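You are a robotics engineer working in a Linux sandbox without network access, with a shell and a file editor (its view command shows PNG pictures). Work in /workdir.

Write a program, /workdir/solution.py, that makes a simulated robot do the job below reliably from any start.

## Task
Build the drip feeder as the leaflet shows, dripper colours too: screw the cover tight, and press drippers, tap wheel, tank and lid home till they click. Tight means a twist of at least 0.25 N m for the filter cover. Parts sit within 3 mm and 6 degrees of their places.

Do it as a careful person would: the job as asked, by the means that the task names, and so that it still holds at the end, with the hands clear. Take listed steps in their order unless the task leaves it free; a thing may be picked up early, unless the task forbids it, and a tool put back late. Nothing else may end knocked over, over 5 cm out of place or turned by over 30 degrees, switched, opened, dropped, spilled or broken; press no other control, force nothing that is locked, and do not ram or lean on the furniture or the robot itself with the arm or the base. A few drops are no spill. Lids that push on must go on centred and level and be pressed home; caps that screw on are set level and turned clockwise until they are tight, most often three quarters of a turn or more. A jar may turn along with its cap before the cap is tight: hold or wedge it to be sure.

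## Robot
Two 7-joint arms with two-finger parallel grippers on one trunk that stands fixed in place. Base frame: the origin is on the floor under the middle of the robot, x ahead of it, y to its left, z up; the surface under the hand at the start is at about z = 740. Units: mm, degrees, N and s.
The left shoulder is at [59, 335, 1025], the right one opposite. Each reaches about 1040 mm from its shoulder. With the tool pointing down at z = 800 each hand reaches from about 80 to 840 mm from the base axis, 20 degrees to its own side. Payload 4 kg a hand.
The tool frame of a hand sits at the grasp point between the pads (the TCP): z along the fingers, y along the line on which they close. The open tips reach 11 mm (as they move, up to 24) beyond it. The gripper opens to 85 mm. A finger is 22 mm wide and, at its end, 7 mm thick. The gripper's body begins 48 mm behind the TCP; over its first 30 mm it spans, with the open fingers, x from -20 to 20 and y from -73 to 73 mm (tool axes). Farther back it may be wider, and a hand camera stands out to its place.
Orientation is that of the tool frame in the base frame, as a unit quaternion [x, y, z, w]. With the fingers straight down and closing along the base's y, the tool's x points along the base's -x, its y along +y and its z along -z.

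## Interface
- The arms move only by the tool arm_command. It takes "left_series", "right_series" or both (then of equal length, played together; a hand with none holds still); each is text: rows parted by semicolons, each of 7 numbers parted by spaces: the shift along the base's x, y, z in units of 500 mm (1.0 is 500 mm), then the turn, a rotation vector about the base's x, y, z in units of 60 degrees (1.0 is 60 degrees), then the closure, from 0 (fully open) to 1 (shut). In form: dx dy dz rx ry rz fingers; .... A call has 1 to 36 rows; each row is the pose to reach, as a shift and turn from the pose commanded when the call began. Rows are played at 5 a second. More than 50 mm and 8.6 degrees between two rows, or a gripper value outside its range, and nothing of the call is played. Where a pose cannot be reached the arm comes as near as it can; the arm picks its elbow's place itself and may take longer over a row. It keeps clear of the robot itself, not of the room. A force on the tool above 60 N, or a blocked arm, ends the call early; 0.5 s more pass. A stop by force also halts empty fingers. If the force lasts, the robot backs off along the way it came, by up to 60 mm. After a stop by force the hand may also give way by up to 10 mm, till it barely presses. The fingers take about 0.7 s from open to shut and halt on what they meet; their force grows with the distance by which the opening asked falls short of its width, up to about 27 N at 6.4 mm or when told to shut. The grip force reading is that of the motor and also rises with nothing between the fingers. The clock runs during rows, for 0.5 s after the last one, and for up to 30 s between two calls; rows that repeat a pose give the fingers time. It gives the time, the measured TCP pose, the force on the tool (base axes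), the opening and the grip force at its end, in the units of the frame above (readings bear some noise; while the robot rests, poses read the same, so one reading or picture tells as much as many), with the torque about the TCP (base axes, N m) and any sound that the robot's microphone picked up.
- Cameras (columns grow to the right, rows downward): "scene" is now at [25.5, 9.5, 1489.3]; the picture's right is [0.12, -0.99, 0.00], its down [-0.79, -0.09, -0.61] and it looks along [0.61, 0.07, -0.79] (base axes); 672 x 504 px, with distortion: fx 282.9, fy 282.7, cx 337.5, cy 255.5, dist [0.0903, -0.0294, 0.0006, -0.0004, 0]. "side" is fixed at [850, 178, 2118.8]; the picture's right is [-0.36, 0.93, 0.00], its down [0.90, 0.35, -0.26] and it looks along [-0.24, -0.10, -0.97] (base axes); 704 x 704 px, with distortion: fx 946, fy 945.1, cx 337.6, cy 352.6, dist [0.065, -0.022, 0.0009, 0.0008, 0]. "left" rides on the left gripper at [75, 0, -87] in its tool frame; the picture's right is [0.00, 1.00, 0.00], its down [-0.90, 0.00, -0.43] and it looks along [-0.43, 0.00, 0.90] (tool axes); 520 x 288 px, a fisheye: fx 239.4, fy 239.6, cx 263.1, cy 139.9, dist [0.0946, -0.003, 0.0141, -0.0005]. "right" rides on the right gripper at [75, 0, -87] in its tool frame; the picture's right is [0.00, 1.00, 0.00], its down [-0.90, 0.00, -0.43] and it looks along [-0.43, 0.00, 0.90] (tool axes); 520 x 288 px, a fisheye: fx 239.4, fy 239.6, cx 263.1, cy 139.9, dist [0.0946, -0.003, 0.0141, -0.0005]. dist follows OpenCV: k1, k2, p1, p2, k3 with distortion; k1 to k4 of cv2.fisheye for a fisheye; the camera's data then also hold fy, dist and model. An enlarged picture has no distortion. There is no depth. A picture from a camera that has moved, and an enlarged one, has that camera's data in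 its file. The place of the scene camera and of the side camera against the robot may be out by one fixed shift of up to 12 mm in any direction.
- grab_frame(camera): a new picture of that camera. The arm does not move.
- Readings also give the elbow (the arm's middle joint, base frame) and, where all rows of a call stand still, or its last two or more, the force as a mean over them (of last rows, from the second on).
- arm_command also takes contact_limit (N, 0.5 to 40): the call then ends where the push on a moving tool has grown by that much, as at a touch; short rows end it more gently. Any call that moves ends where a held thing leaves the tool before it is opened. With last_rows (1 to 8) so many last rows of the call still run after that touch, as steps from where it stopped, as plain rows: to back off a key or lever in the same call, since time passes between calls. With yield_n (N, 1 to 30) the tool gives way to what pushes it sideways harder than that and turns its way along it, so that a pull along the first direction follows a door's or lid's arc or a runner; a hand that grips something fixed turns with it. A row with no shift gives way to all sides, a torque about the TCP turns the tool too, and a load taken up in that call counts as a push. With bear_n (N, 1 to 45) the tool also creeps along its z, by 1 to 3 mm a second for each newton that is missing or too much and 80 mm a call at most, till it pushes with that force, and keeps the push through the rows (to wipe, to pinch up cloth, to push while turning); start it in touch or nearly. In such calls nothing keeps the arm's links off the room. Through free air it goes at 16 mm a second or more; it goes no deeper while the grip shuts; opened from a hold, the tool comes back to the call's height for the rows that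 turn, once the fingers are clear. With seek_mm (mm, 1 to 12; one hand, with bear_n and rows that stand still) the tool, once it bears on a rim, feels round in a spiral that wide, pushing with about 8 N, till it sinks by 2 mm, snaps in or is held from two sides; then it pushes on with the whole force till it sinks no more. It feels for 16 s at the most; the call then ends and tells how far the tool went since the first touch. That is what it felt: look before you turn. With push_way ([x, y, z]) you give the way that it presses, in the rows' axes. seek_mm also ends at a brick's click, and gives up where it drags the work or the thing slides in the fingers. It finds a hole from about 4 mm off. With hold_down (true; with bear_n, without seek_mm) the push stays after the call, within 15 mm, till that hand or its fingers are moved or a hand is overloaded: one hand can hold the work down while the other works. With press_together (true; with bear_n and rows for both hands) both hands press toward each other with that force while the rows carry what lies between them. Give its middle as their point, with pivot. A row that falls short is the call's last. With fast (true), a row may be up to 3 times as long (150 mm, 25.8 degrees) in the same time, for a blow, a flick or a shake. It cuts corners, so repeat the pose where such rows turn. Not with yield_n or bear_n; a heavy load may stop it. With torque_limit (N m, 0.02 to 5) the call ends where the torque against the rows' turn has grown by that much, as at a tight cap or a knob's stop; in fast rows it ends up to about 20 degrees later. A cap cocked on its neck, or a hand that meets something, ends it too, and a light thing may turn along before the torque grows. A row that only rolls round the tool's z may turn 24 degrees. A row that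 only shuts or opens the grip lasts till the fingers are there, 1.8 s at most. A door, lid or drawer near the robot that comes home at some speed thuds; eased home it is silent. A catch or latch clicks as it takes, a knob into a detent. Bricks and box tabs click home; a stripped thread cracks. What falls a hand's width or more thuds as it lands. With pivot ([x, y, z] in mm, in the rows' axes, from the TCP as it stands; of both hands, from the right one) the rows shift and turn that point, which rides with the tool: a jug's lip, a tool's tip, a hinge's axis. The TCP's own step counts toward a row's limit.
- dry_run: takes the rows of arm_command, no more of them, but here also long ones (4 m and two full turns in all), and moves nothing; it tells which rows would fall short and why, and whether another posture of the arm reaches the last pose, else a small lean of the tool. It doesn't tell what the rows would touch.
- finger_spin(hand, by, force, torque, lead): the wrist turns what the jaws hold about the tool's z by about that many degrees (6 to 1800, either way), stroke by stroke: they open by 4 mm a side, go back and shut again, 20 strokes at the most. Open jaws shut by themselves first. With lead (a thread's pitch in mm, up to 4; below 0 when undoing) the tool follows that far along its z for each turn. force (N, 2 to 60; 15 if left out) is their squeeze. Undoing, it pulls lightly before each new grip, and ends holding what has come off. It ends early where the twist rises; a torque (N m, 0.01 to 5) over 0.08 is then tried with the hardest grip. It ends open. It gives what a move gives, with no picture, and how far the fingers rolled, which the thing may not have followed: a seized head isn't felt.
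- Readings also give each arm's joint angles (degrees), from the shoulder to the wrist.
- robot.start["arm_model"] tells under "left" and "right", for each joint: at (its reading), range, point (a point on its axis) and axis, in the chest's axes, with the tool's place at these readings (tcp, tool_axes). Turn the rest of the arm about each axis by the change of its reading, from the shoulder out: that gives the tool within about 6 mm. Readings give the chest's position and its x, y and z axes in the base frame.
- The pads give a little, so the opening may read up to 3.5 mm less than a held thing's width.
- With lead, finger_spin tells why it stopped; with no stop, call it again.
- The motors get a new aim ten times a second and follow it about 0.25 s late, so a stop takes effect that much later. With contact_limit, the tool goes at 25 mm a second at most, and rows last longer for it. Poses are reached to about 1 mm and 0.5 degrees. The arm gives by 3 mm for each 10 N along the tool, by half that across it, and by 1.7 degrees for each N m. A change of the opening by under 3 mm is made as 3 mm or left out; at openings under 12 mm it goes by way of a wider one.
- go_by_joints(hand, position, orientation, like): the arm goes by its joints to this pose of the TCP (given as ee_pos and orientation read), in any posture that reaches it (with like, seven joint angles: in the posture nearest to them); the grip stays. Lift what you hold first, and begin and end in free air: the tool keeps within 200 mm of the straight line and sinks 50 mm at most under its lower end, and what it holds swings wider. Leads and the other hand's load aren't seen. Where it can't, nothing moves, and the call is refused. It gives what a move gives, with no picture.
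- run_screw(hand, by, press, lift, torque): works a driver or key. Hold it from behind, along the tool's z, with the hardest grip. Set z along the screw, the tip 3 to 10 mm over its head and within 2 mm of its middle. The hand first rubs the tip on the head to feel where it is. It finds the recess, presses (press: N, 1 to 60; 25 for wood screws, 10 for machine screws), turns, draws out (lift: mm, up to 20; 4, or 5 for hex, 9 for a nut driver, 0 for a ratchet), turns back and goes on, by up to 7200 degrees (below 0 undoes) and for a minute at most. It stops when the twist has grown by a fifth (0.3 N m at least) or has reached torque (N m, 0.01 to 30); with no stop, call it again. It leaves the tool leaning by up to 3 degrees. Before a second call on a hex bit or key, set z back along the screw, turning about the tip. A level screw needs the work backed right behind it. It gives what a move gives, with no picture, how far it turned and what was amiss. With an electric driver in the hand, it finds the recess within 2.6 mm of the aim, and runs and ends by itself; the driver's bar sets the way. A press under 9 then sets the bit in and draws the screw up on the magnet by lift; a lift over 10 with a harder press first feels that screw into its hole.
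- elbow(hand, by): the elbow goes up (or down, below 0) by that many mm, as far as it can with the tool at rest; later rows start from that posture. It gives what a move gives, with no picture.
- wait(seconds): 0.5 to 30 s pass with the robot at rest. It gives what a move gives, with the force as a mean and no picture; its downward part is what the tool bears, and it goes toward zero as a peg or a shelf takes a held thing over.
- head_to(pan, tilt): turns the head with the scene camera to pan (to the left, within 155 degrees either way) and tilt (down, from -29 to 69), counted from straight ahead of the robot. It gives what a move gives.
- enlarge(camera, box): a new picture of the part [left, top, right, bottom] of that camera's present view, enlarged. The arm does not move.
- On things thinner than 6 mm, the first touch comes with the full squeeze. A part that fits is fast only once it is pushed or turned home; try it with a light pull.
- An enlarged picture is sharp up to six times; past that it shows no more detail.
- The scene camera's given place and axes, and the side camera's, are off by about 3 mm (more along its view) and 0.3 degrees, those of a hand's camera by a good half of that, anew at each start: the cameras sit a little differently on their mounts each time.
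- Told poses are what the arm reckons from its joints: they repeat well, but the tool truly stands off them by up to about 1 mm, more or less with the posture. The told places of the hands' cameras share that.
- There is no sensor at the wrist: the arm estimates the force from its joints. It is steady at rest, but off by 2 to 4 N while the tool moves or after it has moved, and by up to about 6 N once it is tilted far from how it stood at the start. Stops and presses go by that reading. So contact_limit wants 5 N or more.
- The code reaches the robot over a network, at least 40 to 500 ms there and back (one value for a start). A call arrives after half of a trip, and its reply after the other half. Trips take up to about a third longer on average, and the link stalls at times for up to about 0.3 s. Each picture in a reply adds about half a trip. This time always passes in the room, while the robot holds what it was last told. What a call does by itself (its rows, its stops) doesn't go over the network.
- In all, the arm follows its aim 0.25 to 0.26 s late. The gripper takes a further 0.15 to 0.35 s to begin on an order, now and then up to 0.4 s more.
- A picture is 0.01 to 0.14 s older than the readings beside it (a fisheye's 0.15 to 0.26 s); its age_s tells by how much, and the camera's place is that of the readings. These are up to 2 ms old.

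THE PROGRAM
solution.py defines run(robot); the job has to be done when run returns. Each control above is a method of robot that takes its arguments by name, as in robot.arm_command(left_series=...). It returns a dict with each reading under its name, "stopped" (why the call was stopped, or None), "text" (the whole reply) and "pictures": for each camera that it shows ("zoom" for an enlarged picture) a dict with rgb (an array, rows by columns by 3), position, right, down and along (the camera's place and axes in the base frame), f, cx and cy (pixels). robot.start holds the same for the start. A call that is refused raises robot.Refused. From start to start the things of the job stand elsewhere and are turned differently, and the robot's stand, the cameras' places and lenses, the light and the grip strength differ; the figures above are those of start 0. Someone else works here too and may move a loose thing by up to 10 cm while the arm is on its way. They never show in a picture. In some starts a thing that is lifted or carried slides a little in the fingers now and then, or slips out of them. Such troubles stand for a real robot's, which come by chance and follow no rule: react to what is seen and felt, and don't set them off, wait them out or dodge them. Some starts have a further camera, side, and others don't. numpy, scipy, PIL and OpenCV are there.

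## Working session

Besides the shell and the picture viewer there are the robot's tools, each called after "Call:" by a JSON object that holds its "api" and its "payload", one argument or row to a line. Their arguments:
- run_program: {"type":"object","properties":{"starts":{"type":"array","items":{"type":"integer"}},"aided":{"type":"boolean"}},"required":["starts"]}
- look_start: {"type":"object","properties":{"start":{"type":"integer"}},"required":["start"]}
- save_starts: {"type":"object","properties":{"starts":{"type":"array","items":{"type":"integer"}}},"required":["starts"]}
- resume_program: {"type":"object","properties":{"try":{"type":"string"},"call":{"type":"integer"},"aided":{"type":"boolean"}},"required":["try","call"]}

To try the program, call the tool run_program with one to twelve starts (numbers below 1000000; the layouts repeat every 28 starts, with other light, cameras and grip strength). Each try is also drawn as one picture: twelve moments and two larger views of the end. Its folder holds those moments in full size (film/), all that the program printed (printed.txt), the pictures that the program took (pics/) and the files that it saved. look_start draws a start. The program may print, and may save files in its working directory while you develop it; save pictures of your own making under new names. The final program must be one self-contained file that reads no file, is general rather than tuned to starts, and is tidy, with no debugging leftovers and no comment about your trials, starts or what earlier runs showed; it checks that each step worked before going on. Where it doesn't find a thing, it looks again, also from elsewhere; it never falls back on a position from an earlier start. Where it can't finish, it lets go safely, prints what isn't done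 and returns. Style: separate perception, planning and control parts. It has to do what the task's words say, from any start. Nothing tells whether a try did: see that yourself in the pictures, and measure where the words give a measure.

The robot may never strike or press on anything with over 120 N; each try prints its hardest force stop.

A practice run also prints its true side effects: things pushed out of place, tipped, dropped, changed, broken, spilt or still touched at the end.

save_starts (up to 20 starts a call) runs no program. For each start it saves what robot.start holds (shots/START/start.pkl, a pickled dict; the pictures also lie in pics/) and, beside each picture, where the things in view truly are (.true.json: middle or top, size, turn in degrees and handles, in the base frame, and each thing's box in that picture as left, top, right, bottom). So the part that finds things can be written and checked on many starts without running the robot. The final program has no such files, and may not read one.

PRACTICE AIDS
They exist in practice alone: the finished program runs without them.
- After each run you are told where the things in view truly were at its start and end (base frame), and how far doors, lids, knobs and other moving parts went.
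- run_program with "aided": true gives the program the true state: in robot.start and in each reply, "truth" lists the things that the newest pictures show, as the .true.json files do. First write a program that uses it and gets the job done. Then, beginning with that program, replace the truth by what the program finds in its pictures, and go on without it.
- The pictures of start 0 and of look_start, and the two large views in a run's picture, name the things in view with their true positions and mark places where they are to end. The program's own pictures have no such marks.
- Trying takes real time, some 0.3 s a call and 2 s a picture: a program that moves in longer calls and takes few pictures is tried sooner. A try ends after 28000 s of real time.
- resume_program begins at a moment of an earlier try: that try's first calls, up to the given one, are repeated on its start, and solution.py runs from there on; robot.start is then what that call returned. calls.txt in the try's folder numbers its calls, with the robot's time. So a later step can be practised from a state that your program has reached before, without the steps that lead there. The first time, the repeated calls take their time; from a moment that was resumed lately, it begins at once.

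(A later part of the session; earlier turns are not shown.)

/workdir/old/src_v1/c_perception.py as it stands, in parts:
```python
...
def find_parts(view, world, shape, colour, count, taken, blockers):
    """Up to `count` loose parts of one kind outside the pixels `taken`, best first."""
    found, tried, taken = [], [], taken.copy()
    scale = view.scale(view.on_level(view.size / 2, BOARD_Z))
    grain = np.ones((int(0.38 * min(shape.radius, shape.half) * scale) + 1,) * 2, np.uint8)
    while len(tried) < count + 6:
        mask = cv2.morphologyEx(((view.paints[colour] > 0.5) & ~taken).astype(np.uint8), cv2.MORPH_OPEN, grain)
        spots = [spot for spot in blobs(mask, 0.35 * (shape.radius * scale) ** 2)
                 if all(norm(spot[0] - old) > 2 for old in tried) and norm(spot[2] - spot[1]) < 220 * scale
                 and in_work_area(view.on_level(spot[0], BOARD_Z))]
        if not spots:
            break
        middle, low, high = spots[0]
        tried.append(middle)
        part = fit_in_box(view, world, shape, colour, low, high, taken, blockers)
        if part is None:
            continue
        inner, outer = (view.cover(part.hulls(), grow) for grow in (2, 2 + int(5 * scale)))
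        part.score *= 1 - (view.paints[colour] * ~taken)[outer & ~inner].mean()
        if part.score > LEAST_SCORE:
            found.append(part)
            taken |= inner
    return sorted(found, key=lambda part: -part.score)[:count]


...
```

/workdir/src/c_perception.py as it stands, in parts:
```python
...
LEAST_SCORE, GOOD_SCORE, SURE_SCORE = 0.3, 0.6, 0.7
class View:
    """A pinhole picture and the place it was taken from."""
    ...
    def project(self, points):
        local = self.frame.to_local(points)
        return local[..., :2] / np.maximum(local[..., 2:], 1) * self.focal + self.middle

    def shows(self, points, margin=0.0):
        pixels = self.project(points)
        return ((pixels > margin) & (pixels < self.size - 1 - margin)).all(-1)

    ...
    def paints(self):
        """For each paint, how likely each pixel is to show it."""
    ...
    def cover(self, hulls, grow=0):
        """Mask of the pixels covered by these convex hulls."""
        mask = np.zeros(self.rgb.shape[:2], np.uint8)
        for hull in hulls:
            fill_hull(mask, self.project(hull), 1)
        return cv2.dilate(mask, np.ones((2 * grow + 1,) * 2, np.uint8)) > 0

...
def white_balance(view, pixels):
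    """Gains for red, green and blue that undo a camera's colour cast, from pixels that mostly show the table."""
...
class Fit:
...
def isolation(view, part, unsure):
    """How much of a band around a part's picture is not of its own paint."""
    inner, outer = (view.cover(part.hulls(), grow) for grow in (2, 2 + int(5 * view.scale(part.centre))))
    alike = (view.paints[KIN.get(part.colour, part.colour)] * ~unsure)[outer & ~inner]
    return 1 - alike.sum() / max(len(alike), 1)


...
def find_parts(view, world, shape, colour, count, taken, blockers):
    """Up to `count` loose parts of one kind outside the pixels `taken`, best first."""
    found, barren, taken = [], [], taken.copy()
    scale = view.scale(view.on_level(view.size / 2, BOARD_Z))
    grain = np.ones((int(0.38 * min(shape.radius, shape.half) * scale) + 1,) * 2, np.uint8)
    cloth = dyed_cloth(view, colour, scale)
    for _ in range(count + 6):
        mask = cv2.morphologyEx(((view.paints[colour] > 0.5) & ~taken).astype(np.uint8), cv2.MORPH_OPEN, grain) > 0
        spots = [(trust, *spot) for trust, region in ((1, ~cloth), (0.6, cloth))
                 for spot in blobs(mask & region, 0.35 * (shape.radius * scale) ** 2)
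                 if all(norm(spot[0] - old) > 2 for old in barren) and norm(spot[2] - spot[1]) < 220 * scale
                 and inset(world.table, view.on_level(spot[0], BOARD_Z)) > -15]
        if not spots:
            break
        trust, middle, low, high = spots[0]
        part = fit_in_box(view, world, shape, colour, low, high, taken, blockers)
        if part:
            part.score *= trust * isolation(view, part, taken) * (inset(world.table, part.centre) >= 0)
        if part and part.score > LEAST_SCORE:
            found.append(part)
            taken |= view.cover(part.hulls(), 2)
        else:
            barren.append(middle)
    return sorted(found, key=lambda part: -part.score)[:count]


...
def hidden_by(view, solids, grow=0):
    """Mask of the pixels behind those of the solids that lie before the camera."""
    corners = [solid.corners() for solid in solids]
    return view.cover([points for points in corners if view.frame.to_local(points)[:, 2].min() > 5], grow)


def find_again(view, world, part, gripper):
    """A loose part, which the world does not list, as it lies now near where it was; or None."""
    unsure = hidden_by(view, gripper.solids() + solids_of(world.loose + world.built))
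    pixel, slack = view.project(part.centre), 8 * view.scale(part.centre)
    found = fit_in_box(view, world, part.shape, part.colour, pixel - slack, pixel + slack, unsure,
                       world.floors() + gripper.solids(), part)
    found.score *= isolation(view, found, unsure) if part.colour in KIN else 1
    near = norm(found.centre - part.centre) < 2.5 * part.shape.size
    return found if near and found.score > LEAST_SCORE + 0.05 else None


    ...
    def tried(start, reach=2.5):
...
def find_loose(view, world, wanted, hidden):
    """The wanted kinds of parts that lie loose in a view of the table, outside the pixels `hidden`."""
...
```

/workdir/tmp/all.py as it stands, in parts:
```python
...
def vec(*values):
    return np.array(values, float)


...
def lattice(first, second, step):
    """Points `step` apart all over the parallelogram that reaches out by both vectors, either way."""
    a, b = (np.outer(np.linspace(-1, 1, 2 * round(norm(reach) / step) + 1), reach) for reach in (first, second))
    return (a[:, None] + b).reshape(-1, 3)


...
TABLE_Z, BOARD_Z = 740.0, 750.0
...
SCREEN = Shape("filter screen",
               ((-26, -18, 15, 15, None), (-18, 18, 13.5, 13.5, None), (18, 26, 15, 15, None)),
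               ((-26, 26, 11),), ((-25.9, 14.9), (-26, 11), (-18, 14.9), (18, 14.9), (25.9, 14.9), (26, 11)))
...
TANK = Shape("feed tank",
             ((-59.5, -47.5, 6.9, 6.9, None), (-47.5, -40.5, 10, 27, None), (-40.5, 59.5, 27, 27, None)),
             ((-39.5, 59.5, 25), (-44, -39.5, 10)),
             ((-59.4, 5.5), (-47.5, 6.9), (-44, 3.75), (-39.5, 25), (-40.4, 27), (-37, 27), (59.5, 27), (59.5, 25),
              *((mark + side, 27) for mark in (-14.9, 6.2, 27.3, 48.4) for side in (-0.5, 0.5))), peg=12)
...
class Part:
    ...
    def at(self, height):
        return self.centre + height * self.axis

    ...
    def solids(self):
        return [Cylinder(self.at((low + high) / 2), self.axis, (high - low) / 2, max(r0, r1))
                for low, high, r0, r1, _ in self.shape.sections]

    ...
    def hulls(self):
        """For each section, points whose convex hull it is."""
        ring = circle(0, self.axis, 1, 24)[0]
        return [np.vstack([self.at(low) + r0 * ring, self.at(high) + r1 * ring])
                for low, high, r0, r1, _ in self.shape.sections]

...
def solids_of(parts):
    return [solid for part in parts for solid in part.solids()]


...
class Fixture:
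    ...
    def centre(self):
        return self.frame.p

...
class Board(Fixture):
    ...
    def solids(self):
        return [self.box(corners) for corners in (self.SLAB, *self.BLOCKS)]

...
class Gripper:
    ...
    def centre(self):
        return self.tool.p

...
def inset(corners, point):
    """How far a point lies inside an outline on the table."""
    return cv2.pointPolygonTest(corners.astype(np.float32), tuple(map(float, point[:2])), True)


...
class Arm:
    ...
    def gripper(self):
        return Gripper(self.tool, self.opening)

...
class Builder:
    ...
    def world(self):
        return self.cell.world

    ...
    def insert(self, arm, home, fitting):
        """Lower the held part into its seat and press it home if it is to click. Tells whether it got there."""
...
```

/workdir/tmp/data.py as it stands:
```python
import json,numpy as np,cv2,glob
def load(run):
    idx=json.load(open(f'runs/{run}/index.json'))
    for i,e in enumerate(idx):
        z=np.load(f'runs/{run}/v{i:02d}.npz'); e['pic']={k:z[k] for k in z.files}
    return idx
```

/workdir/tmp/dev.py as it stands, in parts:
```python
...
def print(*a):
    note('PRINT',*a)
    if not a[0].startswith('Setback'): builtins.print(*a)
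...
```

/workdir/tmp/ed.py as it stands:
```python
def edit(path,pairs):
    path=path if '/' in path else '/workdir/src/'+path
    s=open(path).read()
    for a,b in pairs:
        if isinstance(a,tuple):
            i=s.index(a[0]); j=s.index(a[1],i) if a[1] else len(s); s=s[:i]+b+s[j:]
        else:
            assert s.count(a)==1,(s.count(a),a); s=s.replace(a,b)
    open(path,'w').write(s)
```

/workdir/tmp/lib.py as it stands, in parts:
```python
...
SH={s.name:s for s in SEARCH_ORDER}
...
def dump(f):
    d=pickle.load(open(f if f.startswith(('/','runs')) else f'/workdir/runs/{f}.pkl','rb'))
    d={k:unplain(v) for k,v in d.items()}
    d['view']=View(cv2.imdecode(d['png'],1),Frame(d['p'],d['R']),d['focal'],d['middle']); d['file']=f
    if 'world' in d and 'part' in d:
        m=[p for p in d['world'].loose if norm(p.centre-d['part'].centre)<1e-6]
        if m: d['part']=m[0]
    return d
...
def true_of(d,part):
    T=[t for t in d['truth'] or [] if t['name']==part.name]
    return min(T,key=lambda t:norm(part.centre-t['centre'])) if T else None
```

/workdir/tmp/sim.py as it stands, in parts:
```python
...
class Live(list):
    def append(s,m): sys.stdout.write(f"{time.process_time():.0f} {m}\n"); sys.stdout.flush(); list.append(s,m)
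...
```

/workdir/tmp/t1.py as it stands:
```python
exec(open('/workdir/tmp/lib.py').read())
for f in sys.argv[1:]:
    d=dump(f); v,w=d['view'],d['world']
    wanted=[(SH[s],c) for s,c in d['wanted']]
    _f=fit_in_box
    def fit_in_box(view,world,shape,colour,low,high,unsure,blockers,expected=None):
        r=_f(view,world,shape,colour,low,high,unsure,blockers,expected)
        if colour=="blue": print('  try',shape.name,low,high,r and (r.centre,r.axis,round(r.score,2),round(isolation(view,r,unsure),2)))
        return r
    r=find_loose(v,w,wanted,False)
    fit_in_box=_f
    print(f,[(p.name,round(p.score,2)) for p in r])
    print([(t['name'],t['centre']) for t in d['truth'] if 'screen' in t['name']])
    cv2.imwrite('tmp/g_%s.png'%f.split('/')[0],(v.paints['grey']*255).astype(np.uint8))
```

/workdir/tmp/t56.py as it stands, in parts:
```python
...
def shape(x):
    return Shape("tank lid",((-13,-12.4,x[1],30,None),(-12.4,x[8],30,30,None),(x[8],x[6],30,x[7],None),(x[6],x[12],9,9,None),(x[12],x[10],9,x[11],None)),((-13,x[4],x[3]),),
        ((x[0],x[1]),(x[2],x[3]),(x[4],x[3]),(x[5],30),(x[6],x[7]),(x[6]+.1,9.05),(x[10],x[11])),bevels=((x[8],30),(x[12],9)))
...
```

Call:
{"api": "resume_program", "payload": {
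  "try": "033_start314",
  "call": 510,
  "aided": true
}}

```text
start 314: the program ran to its end; ended at 1221 s after 56 calls; force stops 0; side effects: none; picture: runs/034_start314/film.png
truly, at the start (base frame, mm): filter screen middle [441.0, 285.0, 766.0], turned 175.0 degrees; orange seal middle [596.0, 189.0, 756.0], turned -177.0 degrees; filter cover middle [559.0, 388.0, 764.0], turned 124.0 degrees; feed tank middle [765.0, 413.0, 767.0], turned -151.0 degrees; tank lid middle [699.0, 202.0, 763.0], turned -114.0 degrees; tap wheel middle [634.0, -289.0, 757.0], turned 88.0 degrees; red dripper middle [438.0, -362.0, 750.0], turned -162.0 degrees; green dripper middle [516.0, -147.0, 760.0], turned 96.0 degrees; blue dripper middle [571.0, -138.0, 761.0], turned 113.0 degrees; red dripper middle [534.0, -424.0, 750.0], turned -118.0 degrees; blue dripper middle [416.0, -72.0, 750.0], turned 11.0 degrees; green dripper middle [595.0, -299.0, 760.0], turned -37.0 degrees; feeder base middle [557.0, 10.0, 780.0], turned -90.0 degrees; plywood board middle [590.0, 10.0, 755.0], turned -90.0 degrees; straining cloth middle [570.0, -501.0, 760.0], its own corners [[536.0, -445.0, 741.0], [521.0, -545.0, 741.0], [592.0, -580.0, 741.0], [628.0, -405.0, 741.0]], 29% lying open
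truly, at the end (base frame, mm): filter screen middle [593.0, 55.0, 792.0], turned 155.0 degrees; orange seal middle [593.0, 55.0, 819.0], turned -153.0 degrees; filter cover middle [593.0, 55.0, 820.0], turned -87.0 degrees; feed tank middle [593.0, 55.0, 890.0], turned -147.0 degrees; tank lid middle [593.0, 55.0, 954.0], turned -124.0 degrees; tap wheel middle [593.0, -50.0, 797.0], turned 83.0 degrees; red dripper middle [519.0, 110.0, 794.0], turned 179.0 degrees; green dripper middle [519.0, -90.0, 794.0], turned 174.0 degrees; blue dripper middle [519.0, -50.0, 794.0], turned -35.0 degrees; red dripper middle [519.0, -10.0, 794.0], turned 98.0 degrees; blue dripper middle [519.0, 30.0, 794.0], turned -170.0 degrees; green dripper middle [519.0, 70.0, 794.0], turned 50.0 degrees; straining cloth middle [570.0, -501.0, 760.0], its own corners [[538.0, -449.0, 741.0], [521.0, -545.0, 741.0], [592.0, -580.0, 741.0], [628.0, -405.0, 741.0]], 29% lying open
The drip feeder is built.
```

```bash
cd /workdir && cut -c1-200 runs/034_start314/log.txt | tail -32; cat tmp/t6_0.txt tmp/t6_1.txt
```

```text
  #18 t1171 l 16 p [ 533.9   21.  1047.5] F [-0.3  1.5  1.8] Tz 0.06 o 85.3 g 0.0
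colours ['red', 'green', 'blue', 'red', 'blue', 'green']
 d0 survey 0/1 0s []
  #21 t1175 l 16 p [ 379.9  560.  1000. ] F [-2.4  1.5  0.3] Tz 0.03 o 85.3 g 0.2
 d1 survey 0/1 0s []
prepared head [  5.2 -11.1  -1.7] feeder [559.4  10.  749.6] 0.66 board [590.6  10.5 750. ] cams [ 0.4  1.1 -1.4] [0.4 1.5 2.7]
== tank lid fit right c1.6 at [596.8  54.7 951.2] ax [ 0.2  0.  -1. ] mid [-1.   0.  26.3] open 34.0 z [ 0.1  0.2 -1. ] gz [ 0.1  0.2 -1. ] 1.0s
  #31 t1188 r 18 p [ 588.8   41.3 1045.9] F [-0.8 -1.9 -0.4] Tz -0.02 o 34.0 g 0.1
 d2 again tank lid moved [-3.4  0.7  1.1] ax [0.0, -0.0, 1.0] s 0.43 err [ 0.5  0.4 -2.7] tilt 0/0
  #33 t1192 r 2 p [ 585.5   42.1 1047.1] F [ 0.5 -1.   0.2] Tz -0.01 o 34.0 g 0.0
  #34 t1193 r 3 p [ 589.5   47.5 1007.5] F [-0.1 -2.2  0.3] Tz 0.01 o 34.0 g 0.0
  #35 t1195 r 7 contact_limit=8 p [591.7  51.7 979. ] F [ 0.6 -1.3  1. ] Tz 0.11 o 34.0 g 0.1
  #36 t1197 r 3 p [591.7  51.7 979. ] F [ 0.5 -1.3  1.2] Tz 0.09 o 18.1 g 39.6
  #37 t1198 r 5 p [ 591.1   52.4 1029.1] F [-0.3 -2.  -3. ] Tz 0.04 o 18.1 g 39.7
  #39 t1201 r 7 p [ 594.5   50.9 1011.3] F [-0.8  0.   0.6] Tz -0.01 o 18.1 g 39.9
 d3 held slid [ 0.6 -0.2 -1.3] swung [0.4 0.1 0.1] s 0.68 err [ 1.1  0.1 -1.1] tilt 1/0
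 d4 mate (array([-1.4,  0.9, -1.1]), 0.1) hit 718 sup 0.79
 d5 mate (array([ 0.1, -0.7, -1. ]), -0.4) hit 599 sup 0.64
  #43 t1203 r 4 contact_limit=8 p [592.1  51.  993. ] F [-0.3 -0.5  1.1] Tz 0.09 o 18.1 g 39.8
 d6 held slid [-0.2  0.3 -0.3] swung [0. 0. 0.] s 0.7 err [-0.1  0.1 -1.1] tilt 0/0
 d7 mate (array([-0.1,  0.4,  0. ]), 0.1) hit 631 sup 0.76
 d8 mate (array([-0.1, -0.3, -0.5]), -0.1) hit 569 sup 0.66
  #47 t1206 r 2 contact_limit=8 p [592.  51. 993.] F [-0.3 -0.5  1.1] Tz 0.1 o 18.1 g 40.1
  #48 t1208 r 11 contact_limit=6 p [592.9  51.  979. ] F [-0.4 -0.8  2.1] Tz 0.05 o 18.1 g 39.1 STOP stopped in row 10 (right hand): the force on the tool changed by as much as was asked; the commande
  #49 t1210 r 8 bear_n=12 push_way=[0, 0, -1] p [592.6  51.4 977.8] F [-1.  -1.5 11.2] Tz 0.0 o 18.1 g 40.1 heard: snap
  #50 t1212 r 8 bear_n=12 push_way=[0, 0, -1] p [592.6  51.5 977.8] F [-1.4 -2.  11.6] Tz 0.01 o 18.1 g 39.0
 inserted True [0.5 0.3 1.6]
  #51 t1215 r 3 p [592.6  51.4 977.8] F [ 0.1 -0.3  0.9] Tz 0.04 o 24.3 g 0.1
  #52 t1216 r 6 p [ 590.1   41.2 1028.3] F [-1.1  0.  -1.9] Tz -0.05 o 24.3 g 0.0
  #54 t1221 r 19 p [ 380.5 -560.6 1000.2] F [ 1.1  0.9 -0.6] Tz -0.09 o 24.3 g 0.2
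PRINT The drip feeder is built.
END cpu 18.3 t 1221.0 calls 54
021_start57 [1.   1.   0.95] 12 min 0.64 mean 0.78 12 []
021_start65 [1.05 1.   0.97] 12 min 0.63 mean 0.79 12 []
021_start72 [1.05 1.   0.94] 12 min 0.63 mean 0.76 12 []
021_start76 [0.97 1.   1.02] 12 min 0.66 mean 0.78 12 [('blue dripper', 0.67, 16)]
021_start79 [1.01 1.   1.  ] 12 min 0.64 mean 0.78 12 []
021_start82 [1.02 1.   0.98] 12 min 0.65 mean 0.8 12 []
024_start100 [1.06 1.   0.97] 12 min 0.62 mean 0.77 12 []
024_start102 [0.97 1.   1.06] 12 min 0.6 mean 0.78 12 []
024_start104 [1.   1.   0.98] 12 min 0.66 mean 0.79 12 []
024_start106 [0.96 1.   1.  ] 12 min 0.7 mean 0.79 12 []
024_start108 [1.06 1.   0.93] 12 min 0.65 mean 0.75 12 [('red dripper', 0.65, 17)]
024_start110 [1.01 1.   1.02] 12 min 0.59 mean 0.78 12 []
031_start300 [1.   1.   0.96] 12 min 0.69 mean 0.77 12 []
031_start302 [1.03 1.   0.94] 12 min 0.71 mean 0.81 12 []
031_start304 [1.02 1.   0.94] 12 min 0.58 mean 0.74 12 []
031_start306 [0.94 1.   1.06] 12 min 0.6 mean 0.79 12 []
031_start308 [0.97 1.   0.98] 12 min 0.65 mean 0.81 12 []
031_start310 [0.99 1.   0.97] 12 min 0.69 mean 0.78 12 []
033_start312 [0.99 1.   1.02] 12 min 0.65 mean 0.78 12 [('green dripper', 0.7, 15)]
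033_start314 [1.01 1.   0.95] 12 min 0.7 mean 0.8 12 []
033_start316 [0.99 1.   1.03] 12 min 0.63 mean 0.76 12 []
033_start318 [1.02 1.   0.96] 12 min 0.63 mean 0.78 12 []
033_start320 [1.   1.   1.01] 12 min 0.65 mean 0.75 12 []
033_start322 [1.02 1.   0.94] 12 min 0.67 mean 0.77 12 [('orange seal', 0.75, 10)]
021_start59 [1.04 1.   0.98] 12 min 0.59 mean 0.78 12 []
021_start71 [1.02 1.   0.99] 12 min 0.61 mean 0.75 12 []
021_start75 [1.05 1.   0.94] 12 min 0.66 mean 0.79 12 []
021_start78 [0.98 1.   0.98] 12 min 0.68 mean 0.79 12 []
021_start81 [1.01 1.   0.98] 12 min 0.6 mean 0.77 12 []
021_start83 [1.01 1.   0.98] 12 min 0.68 mean 0.79 12 []
024_start101 [1.03 1.   0.98] 12 min 0.67 mean 0.81 12 []
024_start103 [1.07 1.   0.98] 12 min 0.69 mean 0.8 12 []
024_start105 [0.98 1.   1.01] 12 min 0.58 mean 0.77 12 []
024_start107 [1.01 1.   0.98] 12 min 0.65 mean 0.77 12 []
024_start109 [1.03 1.   0.99] 12 min 0.66 mean 0.78 12 []
024_start111 [1.04 1.   0.94] 12 min 0.65 mean 0.76 12 [('blue dripper', 0.65, 14)]
031_start301 [1. 1. 1.] 12 min 0.61 mean 0.75 12 []
031_start303 [1.05 1.   0.95] 12 min 0.65 mean 0.76 12 []
031_start305 [1.09 1.   0.94] 12 min 0.6 mean 0.76 12 []
031_start307 [1.   1.   0.95] 12 min 0.66 mean 0.78 12 []
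031_start309 [1.01 1.   0.97] 12 min 0.68 mean 0.82 12 []
031_start311 [1.03 1.   0.95] 12 min 0.42 mean 0.75 12 [('filter screen', 0.42, 178)]
033_start313 [0.99 1.   1.  ] 12 min 0.64 mean 0.75 12 []
033_start315 [0.99 1.   1.  ] 12 min 0.57 mean 0.77 12 []
033_start317 [1.08 1.   0.89] 12 min 0.69 mean 0.81 12 []
033_start319 [1.02 1.   0.98] 12 min 0.6 mean 0.79 12 []
033_start321 [1.07 1.   0.95] 12 min 0.74 mean 0.81 12 []
033_start323 [0.97 1.   1.02] 12 min 0.62 mean 0.75 12 []
```

Call:
{"api": "resume_program", "payload": {
  "try": "033_start320",
  "call": 588,
  "aided": true
}}

```text
start 320: the program ran to its end; ended at 1397 s after 170 calls; force stops 0; side effects: none; picture: runs/035_start320/film.png
truly, at the start (base frame, mm): filter screen middle [521.0, 41.0, 766.0], turned 84.0 degrees; orange seal middle [781.0, 50.0, 756.0], turned 139.0 degrees; filter cover middle [631.0, 378.0, 774.0], turned -177.0 degrees; feed tank middle [895.0, 309.0, 767.0], turned -84.0 degrees; tank lid middle [698.0, 252.0, 763.0], turned 67.0 degrees; tap wheel middle [726.0, -234.0, 757.0], turned -127.0 degrees; red dripper middle [515.0, -34.0, 750.0], turned 46.0 degrees; green dripper middle [539.0, -309.0, 750.0], turned 102.0 degrees; blue dripper middle [665.0, -130.0, 773.0], turned -90.0 degrees; red dripper middle [624.0, -103.0, 760.0], turned 13.0 degrees; blue dripper middle [638.0, -149.0, 760.0], turned -28.0 degrees; green dripper middle [663.0, -295.0, 751.0], turned -151.0 degrees; feeder base middle [657.0, 60.0, 780.0], turned -90.0 degrees; plywood board middle [690.0, 60.0, 755.0], turned -90.0 degrees
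truly, at the end (base frame, mm): filter screen middle [693.0, 105.0, 792.0], turned -29.0 degrees; orange seal middle [694.0, 105.0, 819.0], turned 139.0 degrees; filter cover middle [693.0, 105.0, 820.0], turned 140.0 degrees; feed tank middle [693.0, 105.0, 890.0], turned -112.0 degrees; tank lid middle [693.0, 105.0, 954.0], turned 43.0 degrees; tap wheel middle [693.0, 0.0, 797.0], turned 177.0 degrees; red dripper middle [619.0, 160.0, 794.0], turned 75.0 degrees; green dripper middle [619.0, 120.0, 794.0], turned 160.0 degrees; blue dripper middle [619.0, 80.0, 794.0], turned -70.0 degrees; red dripper middle [619.0, 40.0, 794.0], turned -165.0 degrees; blue dripper middle [619.0, 0.0, 794.0], turned 179.0 degrees; green dripper middle [619.0, -40.0, 794.0], turned -114.0 degrees; straining cloth middle [670.0, -451.0, 760.0], its own corners [[636.0, -395.0, 741.0], [621.0, -495.0, 741.0], [692.0, -530.0, 741.0], [728.0, -355.0, 741.0]], 29% lying open
The drip feeder is built.
```

```bash
cd /workdir && grep -v "^  #" runs/035_start320/log.txt | cut -c1-200 | tail -50; grep -n "survey 12/12" runs/031_start311/log.txt; sed -i 's/if colour=="blue": print/if shape is SCREEN: print/' tmp/t1.py; python3 tmp/t1.py 031_start311/d000
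```

```text
fixtures 0.84 0.65 0.69 [[276.0, -684.0], [1064.0, -684.0], [1064.0, 824.0], [276.0, 824.0]]
colours ['red', 'green', 'blue', 'red', 'blue', 'green']
 d0 survey 0/1 0s []
 d1 survey 0/1 0s []
prepared head [ 6.9 -8.3  4. ] feeder [659.4  60.9 749.8] 0.64 board [691.3  61.1 750. ] cams [ 1.8 -1.5 -3.1] [-0.2 -0.3 -2.7]
== tank lid fit left c2.0 at [698.7 106.5 951.3] ax [-0.2  0.  -1. ] mid [ 1.2 -0.  26.3] open 34.0 z [ 0.2  0.  -1. ] gz [ 0.2 -0.  -1. ] 0.6s
 d2 again tank lid NONE err [ 5.7  1.5 -3.7] tilt 0/0
PRINT Setback: the tank lid is not where it was.
 d3 survey 0/1 0s []
 d4 survey 0/1 0s []
 d5 survey 0/1 0s []
 d6 survey 0/1 0s []
 d7 survey 0/1 0s []
 d8 survey 0/1 1s []
 d9 survey 0/1 0s []
 d10 survey 0/1 0s []
 d11 survey 0/1 0s []
 d12 survey 0/1 0s []
 d13 survey 0/1 0s []
 d14 survey 0/1 0s []
 d15 survey 0/1 0s []
== NO GRASP 0.0s
== NO GRASP 0.0s
PRINT Setback: the tank lid is not found, or not within reach.
 d16 survey 0/1 0s []
== tank lid fit left c1.6 at [698.6 106.5 951.3] ax [ 0.2  0.  -1. ] mid [-1.   0.  26.3] open 34.0 z [ 0.2 -0.1 -1. ] gz [ 0.2 -0.1 -1. ] 0.2s
 d17 again tank lid moved [-4.7 -0.8  1.9] ax [0.0, 0.0, 1.0] s 0.38 err [ 0.9  0.6 -1.8] tilt 0/0
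 d18 held slid [ 0.3 -0.2 -1.6] swung [-0.1  0.4 -0. ] s 0.68 err [ 0.9 -0.2 -0.8] tilt 0/0
 d19 mate (array([ 0. , -1.2, -0.5]), 0.1) hit 933 sup 0.77
 d20 mate (array([-0.4,  0.1, -0.1]), -0.1) hit 537 sup 0.69
 d21 held slid [ 0.7 -0.4 -0.5] swung [-0.   0.1 -0. ] s 0.67 err [ 1.3 -0.2 -0.5] tilt 0/0
 d22 mate (array([ 0.4, -0.2,  0.1]), 0.1) hit 889 sup 0.78
 d23 mate (array([-0.3,  0.1, -0.2]), -0.1) hit 543 sup 0.71
 inserted True [0.4 0.4 1.2]
PRINT The drip feeder is built.
END cpu 41.77 t 1396.7 calls 168
8: d0 survey 12/12 24s [88, 81, 88, 71, 84, 73, 79, 59, 80, 80, 73, 70]
20: d2 survey 12/12 26s [89, 87, 88, 71, 82, 72, 80, 59, 80, 83, 73, 70]
  try filter screen [1166  450] [1366  472] (array([ 578.06, -179.05,  779.03]), array([0.17, 0.2 , 0.96]), np.float64(0.26), np.float32(0.8))
  try filter screen [821 512] [856 570] (array([504.08, 145.36, 775.98]), array([-0., -0.,  1.]), np.float64(0.7), np.float32(0.99))
  try filter screen [672 594] [801 604] (array([469.51, 279.65, 764.88]), array([ 1.  , -0.03,  0.  ]), np.float64(0.24), np.float32(0.92))
  try filter screen [1178  525] [1221  552] (array([ 510.19, -189.74,  773.52]), array([ 0.02, -1.  ,  0.  ]), np.float64(0.32), np.float32(0.95))
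  try filter screen [868 436] [933 460] (array([583.93, 114.51, 764.86]), array([ 0.05, -1.  , -0.  ]), np.float64(0.28), np.float32(0.95))
  try filter screen [1171  479] [1211  499] (array([ 584.98, -195.02,  764.87]), array([-0.03, -1.  , -0.  ]), np.float64(0.3), np.float32(0.64))
  try filter screen [1261  391] [1302  403] (array([ 672.53, -326.59,  779.3 ]), array([0.26, 0.18, 0.95]), np.float64(0.21), np.float32(0.6))
031_start311/d000 [('blue dripper', np.float64(0.88)), ('blue dripper', np.float64(0.81)), ('green dripper', np.float64(0.88)), ('green dripper', np.float64(0.71)), ('red dripper', np.float64(0.84)), ('red dripper', np.float64(0.73)), ('tank lid', np.float64(0.79)), ('tap wheel', np.float64(0.59)), ('orange seal', np.float64(0.8)), ('filter cover', np.float64(0.8)), ('feed tank', np.float64(0.73)), ('filter screen', np.float64(0.7))]
[('filter screen', [505.0, 145.0, 776.0])]
```

```bash
cd /workdir && cat > tmp/t1.py <<'E'
exec(open('/workdir/tmp/lib.py').read())
def balanced(v):
    pts=vec(500, 0, TABLE_Z) + lattice(300 * X, 500 * Y, 10)
    g=white_balance(v,v.project(pts[v.shows(pts)]))
    return View(np.minimum(v.rgb*g,255).astype(np.uint8),v.frame,v.focal,v.middle),g
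for f in sys.argv[1:]:
    d=dump(f); v,w=d['view'],d['world']; v0=v; v,_=balanced(v)
    wanted=[(SH[s],c) for s,c in d['wanted']]
    _f=fit_in_box
    def fit_in_box(view,world,shape,colour,low,high,unsure,blockers,expected=None):
        r=_f(view,world,shape,colour,low,high,unsure,blockers,expected)
        if shape in (SCREEN,TANK): print('  try',shape.name,low,high,r and (r.centre,r.axis,round(r.score,2),round(isolation(view,r,unsure),2)))
        return r
    r=find_loose(v,w,wanted,False)
    fit_in_box=_f
    print([(t['name'],t['centre']) for t in d['truth'] if 'screen' in t['name']])
    win=np.s_[350:650,600:1400]
    cv2.imwrite('tmp/a.png',cv2.resize(np.vstack([v.rgb[win][:,:,::-1]]+[cv2.cvtColor((x.paints['grey'][win]*255).astype(np.uint8),cv2.COLOR_GRAY2BGR) for x in(v0,v)]),None,fx=1.4,fy=1.4))
E
python3 tmp/t1.py 031_start311/d000
```

```text
  try feed tank [665 459] [795 520] (array([562.57, 262.46, 776.84]), array([-0.1 , -0.99, -0.  ]), np.float64(0.74), np.float32(0.98))
  try feed tank [825 512] [854 546] (array([537.13, 176.07, 776.76]), array([-0.79, -0.61, -0.  ]), np.float64(0.16), np.float32(1.0))
  try feed tank [981 404] [1011  417] (array([567.37,   5.8 , 808.1 ]), array([-0.37,  0.05,  0.93]), np.float64(0.21), np.float32(0.89))
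  try feed tank [909 800] [927 815] (array([239.08,  77.25, 766.77]), array([-0.98, -0.2 ,  0.  ]), np.float64(0.14), np.float32(0.78))
  try filter screen [970 403] [1075  422] (array([614.29,   4.61, 771.58]), array([0.01, 1.  , 0.  ]), np.float64(0.42), np.float32(1.0))
  try filter screen [970 403] [1075  422] (array([614.29,   4.61, 771.58]), array([0.01, 1.  , 0.  ]), np.float64(0.42), np.float32(1.0))
  try filter screen [970 403] [1075  422] (array([614.29,   4.61, 771.58]), array([0.01, 1.  , 0.  ]), np.float64(0.42), np.float32(1.0))
  try filter screen [970 403] [1075  422] (array([614.29,   4.61, 771.58]), array([0.01, 1.  , 0.  ]), np.float64(0.42), np.float32(1.0))
  try filter screen [970 403] [1075  422] (array([614.29,   4.61, 771.58]), array([0.01, 1.  , 0.  ]), np.float64(0.42), np.float32(1.0))
  try filter screen [970 403] [1075  422] (array([614.29,   4.61, 771.58]), array([0.01, 1.  , 0.  ]), np.float64(0.42), np.float32(1.0))
  try filter screen [970 403] [1075  422] (array([614.29,   4.61, 771.58]), array([0.01, 1.  , 0.  ]), np.float64(0.42), np.float32(1.0))
[('filter screen', [505.0, 145.0, 776.0])]
```

View /workdir/tmp/a.png

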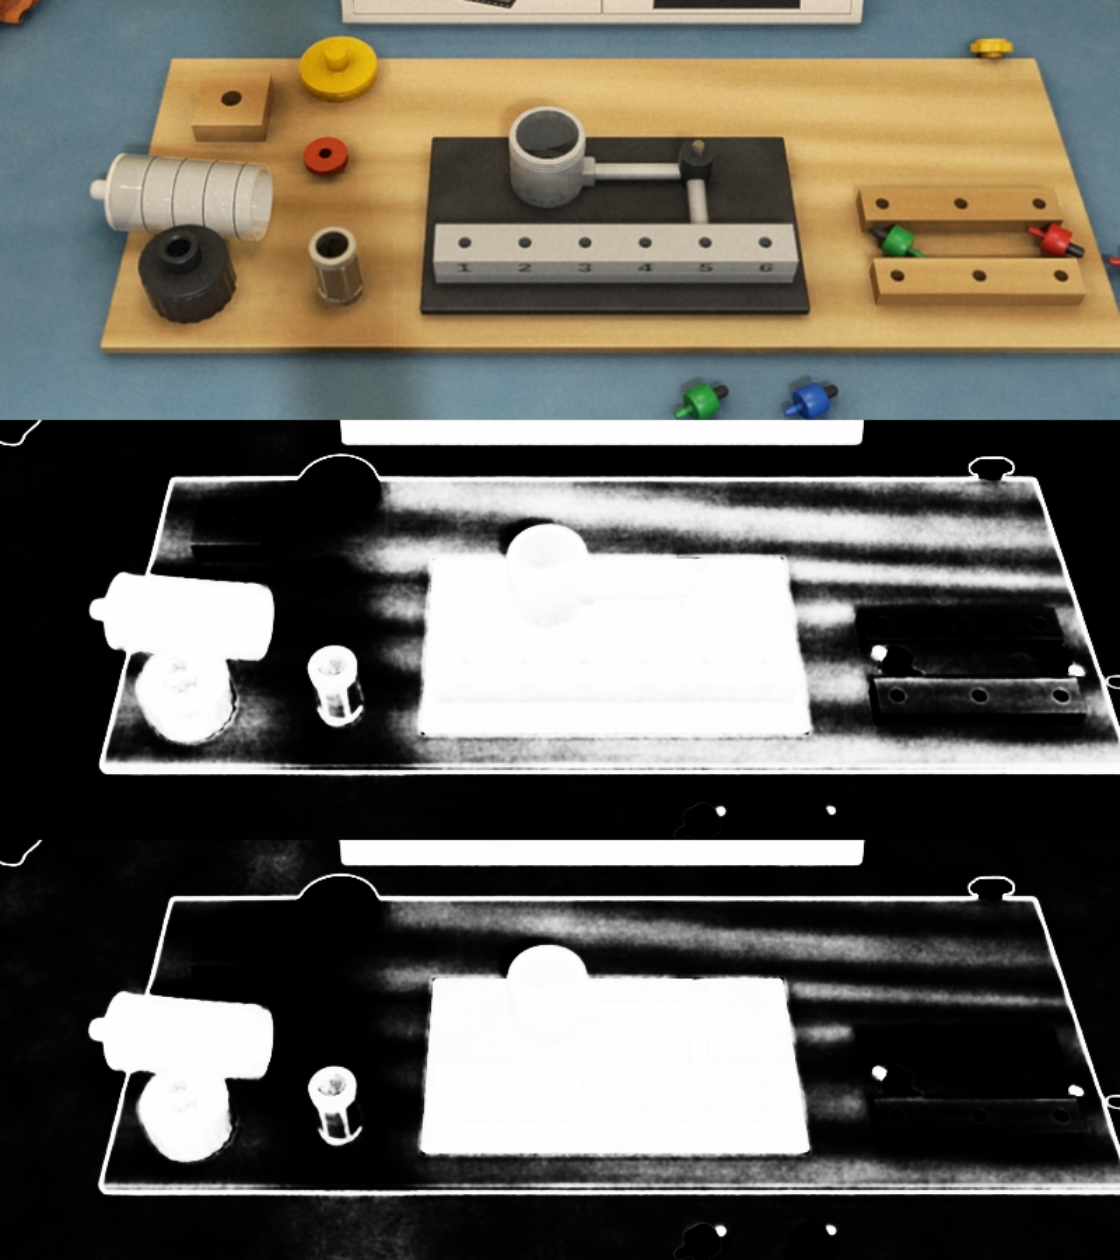

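```bash
cd /workdir && python3 - <<'E'
import sys; sys.path.insert(0,'/workdir/tmp')
from ed import edit
edit('src/c_perception.py',[
('''    found, barren, taken = [], [], taken.copy()
''','''    found, tried, taken = [], [], taken.copy()
'''),
('''    for _ in range(count + 6):
''','''    while len(tried) < count + 6:
'''),
('''for old in barren) and''','''for old in tried) and'''),
('''        part = fit_in_box(view, world, shape, colour, low, high, taken, blockers)
        if part:
            part.score *= trust * isolation(view, part, taken) * (inset(world.table, part.centre) >= 0)
        if part and part.score > LEAST_SCORE:
            found.append(part)
            taken |= view.cover(part.hulls(), 2)
        else:
            barren.append(middle)
''','''        tried.append(middle)
        part = fit_in_box(view, world, shape, colour, low, high, taken, blockers)
        if part is None or inset(world.table, part.centre) < 0:
            continue
        part.score *= trust * isolation(view, part, taken)
        if part.score > LEAST_SCORE:
            found.append(part)
            taken |= view.cover(part.hulls(), 2)
'''),
('''    unsure = hidden_by(view, gripper.solids() + solids_of(world.loose + world.built))
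''','''    taller = [other for other in world.built if other.at(other.shape.half)[2] > part.centre[2]]
    unsure = hidden_by(view, gripper.solids() + solids_of(world.loose + taller))
'''),
])
E
cat > tmp/t7.py <<'E'
exec(open('/workdir/tmp/lib.py').read())
for f in ['035_start320/d002','035_start320/d017','034_start314/d002']:
    d=dump(f); r=find_again(d['view'],d['world'],d['part'],d['gripper']); print(f,r and (r.score,r.centre-true_of(d,r)['centre'],d['part'].centre,true_of(d,r)['centre']))
E
python3 tmp/t7.py; python3 tmp/t1.py 031_start311/d000 | tail -8;  grep -n "PRINT\|survey\|==\|again" runs/033_start321/log.txt | cut -c1-190 | sed -n 18,75p
```

```text
035_start320/d002 None
035_start320/d017 (np.float64(0.6922130272614357), array([ 0.94,  0.65, -1.78]), array([698.64, 106.48, 951.29]), [693.0, 105.0, 955.0])
034_start314/d002 (np.float64(0.7511334608745385), array([ 0.48,  0.36, -2.61]), array([596.85,  54.71, 951.19]), [593.0, 55.0, 955.0])
  try filter screen [970 403] [1075  422] (array([614.29,   4.61, 771.58]), array([0.01, 1.  , 0.  ]), np.float64(0.42), np.float32(1.0))
  try filter screen [822 513] [855 547] (array([504.07, 145.36, 775.98]), array([-0., -0.,  1.]), np.float64(0.62), np.float32(1.0))
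  try filter screen [1319  590] [1409  604] (array([ 452.54, -340.99,  774.5 ]), array([-0.34,  0.75,  0.57]), np.float64(0.24), np.float32(0.91))
  try filter screen [674 596] [759 605] (array([452.03, 275.69, 776.41]), array([-0.2 , -0.26,  0.95]), np.float64(0.23), np.float32(0.93))
  try filter screen [1165  420] [1219  434] (array([ 639.57, -182.62,  764.87]), array([-1.  , -0.02, -0.  ]), np.float64(0.16), np.float32(0.87))
  try filter screen [1184  583] [1233  599] (array([ 465.05, -145.72,  776.  ]), array([ 0., -0.,  1.]), np.float64(0.25), np.float32(0.87))
  try filter screen [908 800] [930 825] (array([245.43,  80.61, 754.88]), array([ 0.48, -0.88,  0.  ]), np.float64(0.15), np.float32(0.73))
[('filter screen', [505.0, 145.0, 776.0])]
151:== blue dripper fit right c4.2 at [360.5 -15.2 749.9] ax [ 0.9 -0.  -0.4] mid [-7.   0.  22.3] open 36.5 z [ 0.  -0.4 -0.9] gz [-0.6  0.7 -0.4] 2.3s
154: d34 again blue dripper moved [-0.1  0.9 -0.3] ax [-0.01, 1.0, -0.0] s 0.82 err [-0.6  0.8 -0.4] tilt 90/90
161:PRINT DROP blue dripper [424. -29. 834.]
164:PRINT Setback: dropped.
166: d35 survey 8/8 21s [86, 84, 83, 78, 77, 83, 76, 62]
167:== blue dripper fit right c5.1 at [383.4  40.9 750.1] ax [ 0.9  0.  -0.4] mid [-7.   0.  22.3] open 36.5 z [-0.2  0.3 -0.9] gz [ 0.5  0.8 -0.4] 2.3s
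169: d36 again blue dripper moved [ 2.5  0.  -0.7] ax [0.63, -0.77, -0.0] s 0.82 err [-0.1 -0.1 -1.6] tilt 90/90
192:== green dripper SHIFT right c1.5 at [ 534.  -239.   760.1] ax [ 0.2  1.  -0. ] mid [ 0.   0.1 15.2] open 54.97 z [ 0.  0. -1.] gz [ 0.  0. -1.] 2.1s
194: d43 again green dripper moved [ 0.8  0.8 -0.3] ax [-0.18, 0.98, -0.0] s 0.66 err [-1.2 -0.2 -0.1] tilt 90/90
204: d44 again green dripper moved [-0.8 -1.4 -1.8] ax [-0.21, 0.98, -0.0] s 0.82 err [-1.8  0.3 -0.2] tilt 90/90
205:== green dripper fit right c4.5 at [ 449.2 -405.7  749.8] ax [ 0.9  0.  -0.4] mid [-7.   0.  22.3] open 36.5 z [ 0.1 -0.4 -0.9] gz [-0.6  0.7 -0.4] 2.1s
207: d45 again green dripper moved [ 0.3  1.4 -0.1] ax [-0.2, 0.98, -0.0] s 0.83 err [-1.5  1.7 -0.3] tilt 90/90
229:== tap wheel fit right c0.6 at [ 618.9 -255.6  757. ] ax [ 0.  0. -1.] mid [-0.   0.  17.8] open 48.0 z [ 0.  0. -1.] gz [ 0.  0. -1.] 1.0s
231: d52 again tap wheel moved [ 0.3  2.1 -0.2] ax [-0.0, 0.0, 1.0] s 0.67 err [-0.9  1.5 -0.2] tilt 0/0
252:== filter screen fit right c2.9 at [503.1 195.  775.9] ax [-0.  0. -1.] mid [ 0.   0.  43.7] open 46.0 z [ 0.  0. -1.] gz [ 0.  0. -1.] 8.7s
254: d59 again filter screen moved [0.7 0.9 0.1] ax [-0.0, 0.0, 1.0] s 0.79 err [-1.2  0.9 -0. ] tilt 0/0
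261:PRINT DROP filter screen [551. 121. 872.]
264:PRINT Setback: dropped.
266: d60 survey 5/5 25s [84, 75, 83, 72, 31]
267:== filter screen SHIFT left c1.2 at [ 510.  -136.8  771.3] ax [ 1. -0. -0.] mid [ 0.   0.  18.9] open 42.77 z [ 0.  0. -1.] gz [ 0.  0. -1.] 3.3s
269: d61 again filter screen moved [ 8.3  8.4 31.5] ax [-0.19, -0.37, 0.91] s 0.42 err [ -34.7 -248.4   16.9] tilt 0/25
270:== filter screen fit right c3.5 at [ 518.3 -128.4  802.9] ax [ 0. -0. -1.] mid [ 0.  -0.  43.7] open 46.0 z [ 0.2  0.4 -0.9] gz [ 0.  0. -1.] 6.1s
273: d62 again filter screen moved [  2.1  35.5 -35. ] ax [0.0, 1.0, 0.09] s 0.55 err [ -32.7 -212.9  -18.2] tilt 0/85
274:== filter screen fit right c7.7 at [520.3 -92.9 767.8] ax [ 0.8  0.  -0.5] mid [-25.5   0.   33.7] open 46.0 z [ 0.   0.6 -0.8] gz [ 0.7 -0.4 -0.5] 2.8s
276: d63 again filter screen NONE err [ -32.7 -212.9  -18.2] tilt 0/95
277:PRINT Setback: the filter screen is not where it was.
279: d64 survey 5/5 27s [85, 75, 83, 72, 32]
280:== filter screen fit right c7.6 at [ 511.8 -136.4  771.3] ax [ 0.8  0.  -0.5] mid [-25.5   0.   33.7] open 40.0 z [-0.3  0.6 -0.8] gz [ 0.8 -0.  -0.5] 2.6s
282: d65 again filter screen moved [ 3.8 23.8  0.2] ax [1.0, 0.01, -0.0] s 0.51 err [ -37.4 -232.6  -14.4] tilt 0/90
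283:== filter screen fit left c6.6 at [ 515.6 -112.6  771.6] ax [ 0.7  0.  -0.7] mid [-22.6   0.   37.2] open 46.0 z [ 0.7  0.  -0.7] gz [-0.4 -0.6 -0.7] 4.5s
287: d66 again filter screen moved [-32.7   5.5  11.9] ax [0.0, 0.0, 1.0] s 0.39 err [ -70.1 -227.1   -2.6] tilt 0/0
288:== filter screen fit left c3.0 at [ 482.9 -107.1  783.4] ax [-0. -0. -1.] mid [-0.   0.  43.7] open 46.0 z [-0. -0. -1.] gz [ 0.  0. -1.] 9.8s
290: d67 again filter screen moved [13.5  8.1 -9.8] ax [0.01, 0.99, 0.13] s 0.46 err [ -56.6 -218.9  -12.4] tilt 0/82
291:== filter screen fit right c7.7 at [496.4 -98.9 773.6] ax [-0.7  0.  -0.7] mid [22.6  0.  37.2] open 46.0 z [-0.1  0.8 -0.6] gz [ 0.5 -0.5 -0.7] 3.4s
295: d68 again filter screen moved [ 22.3 -17.9  29.6] ax [0.01, 0.87, 0.49] s 0.39 err [ -34.3 -236.9   17.2] tilt 0/60
296:== filter screen fit left c4.5 at [ 518.7 -116.9  803.2] ax [-0.  0. -1.] mid [-7.  -0.  43.7] open 46.0 z [-0.  -0.9 -0.5] gz [ 0.  0. -1.] 5.5s
299: d69 again filter screen moved [  4.1  22.7 -20.1] ax [-0.04, 0.46, 0.89] s 0.35 err [ -30.2 -214.2   -2.9] tilt 0/28
300:== filter screen fit left c3.3 at [522.8 -94.2 783.1] ax [-0. -0. -1.] mid [ 0.  -0.  43.7] open 46.0 z [ 0.  -0.5 -0.9] gz [ 0.  0. -1.] 7.2s
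302: d70 again filter screen moved [26.2 12.1 12.4] ax [-0.01, -0.99, -0.11] s 0.51 err [  -4.  -202.1    9.5] tilt 0/97
303:== filter screen fit right c6.0 at [549.  -82.1 795.5] ax [-0.6 -0.  -0.8] mid [19.6 -0.  39.7] open 46.0 z [-0.3  0.9 -0.4] gz [ 0.4 -0.4 -0.8] 2.7s
306: d71 again filter screen NONE err [  -4.  -202.1    9.5] tilt 0/97
307:PRINT Setback: the filter screen is not where it was.
309: d72 survey 5/5 28s [84, 74, 83, 72, 31]
310:== filter screen fit right c7.7 at [ 512.1 -137.   771.3] ax [-0.8 -0.  -0.6] mid [25.  -0.  34.3] open 46.0 z [-0.2  0.6 -0.8] gz [ 0.7 -0.4 -0.6] 2.8s
312: d73 again filter screen NONE err [ -40.9 -257.   -14.7] tilt 0/90
313:PRINT Setback: the filter screen is not where it was.
315: d74 survey 4/5 23s [85, 74, 83, 73]
316:== filter screen fit left c3.0 at [553.4 120.6 782.4] ax [ 0. -0. -1.] mid [ 0.  -0.  43.7] open 46.0 z [-0. -0. -1.] gz [ 0.  0. -1.] 10.1s
318: d75 again filter screen moved [-1.2 -0.9  0.8] ax [-0.0, -0.0, 1.0] s 0.59 err [-0.8 -0.3 -2.8] tilt 0/0
342:== orange seal fit left c3.1 at [674.9  77.9 756.5] ax [ 0.2  0.  -1. ] mid [-7.4  0.  24. ] open 48.0 z [-0.1 -0.2 -1. ] gz [-0.1 -0.1 -1. ] 3.9s
344: d86 again orange seal moved [ 0.9 -1.3  1.2] ax [-0.0, -0.0, 1.0] s 0.84 err [-0.2 -1.4  1.8] tilt 0/0
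370:== filter cover fit left c0.6 at [495.7 281.6 774.5] ax [-0. -0. -1.] mid [0.  0.  9.3] open 74.6 z [ 0.  0. -1.] gz [ 0.  0. -1.] 0.9s
372: d99 again filter cover moved [ 2.2 -1.   0.3] ax [0.0, -0.0, 1.0] s 0.73 err [-0.1 -1.4  0.8] tilt 0/0
379:PRINT DROP filter cover [573.  97. 880.]
382:PRINT Setback: dropped.
384: d100 survey 3/3 13s [85, 74, 73]
385:== filter cover fit right c1.5 at [ 248.  -445.7  769.1] ax [ 0.7 -0.  -0.7] mid [ 0.7 -0.  12.6] open 74.6 z [-0.6  0.5 -0.6] gz [ 0.   0.7 -0.7] 0.7s
387: d101 again filter cover moved [ 3.3  1.3 -0.2] ax [0.97, -0.23, 0.0] s 0.62 err [-0.7  1.6 -1.1] tilt 90/90
```

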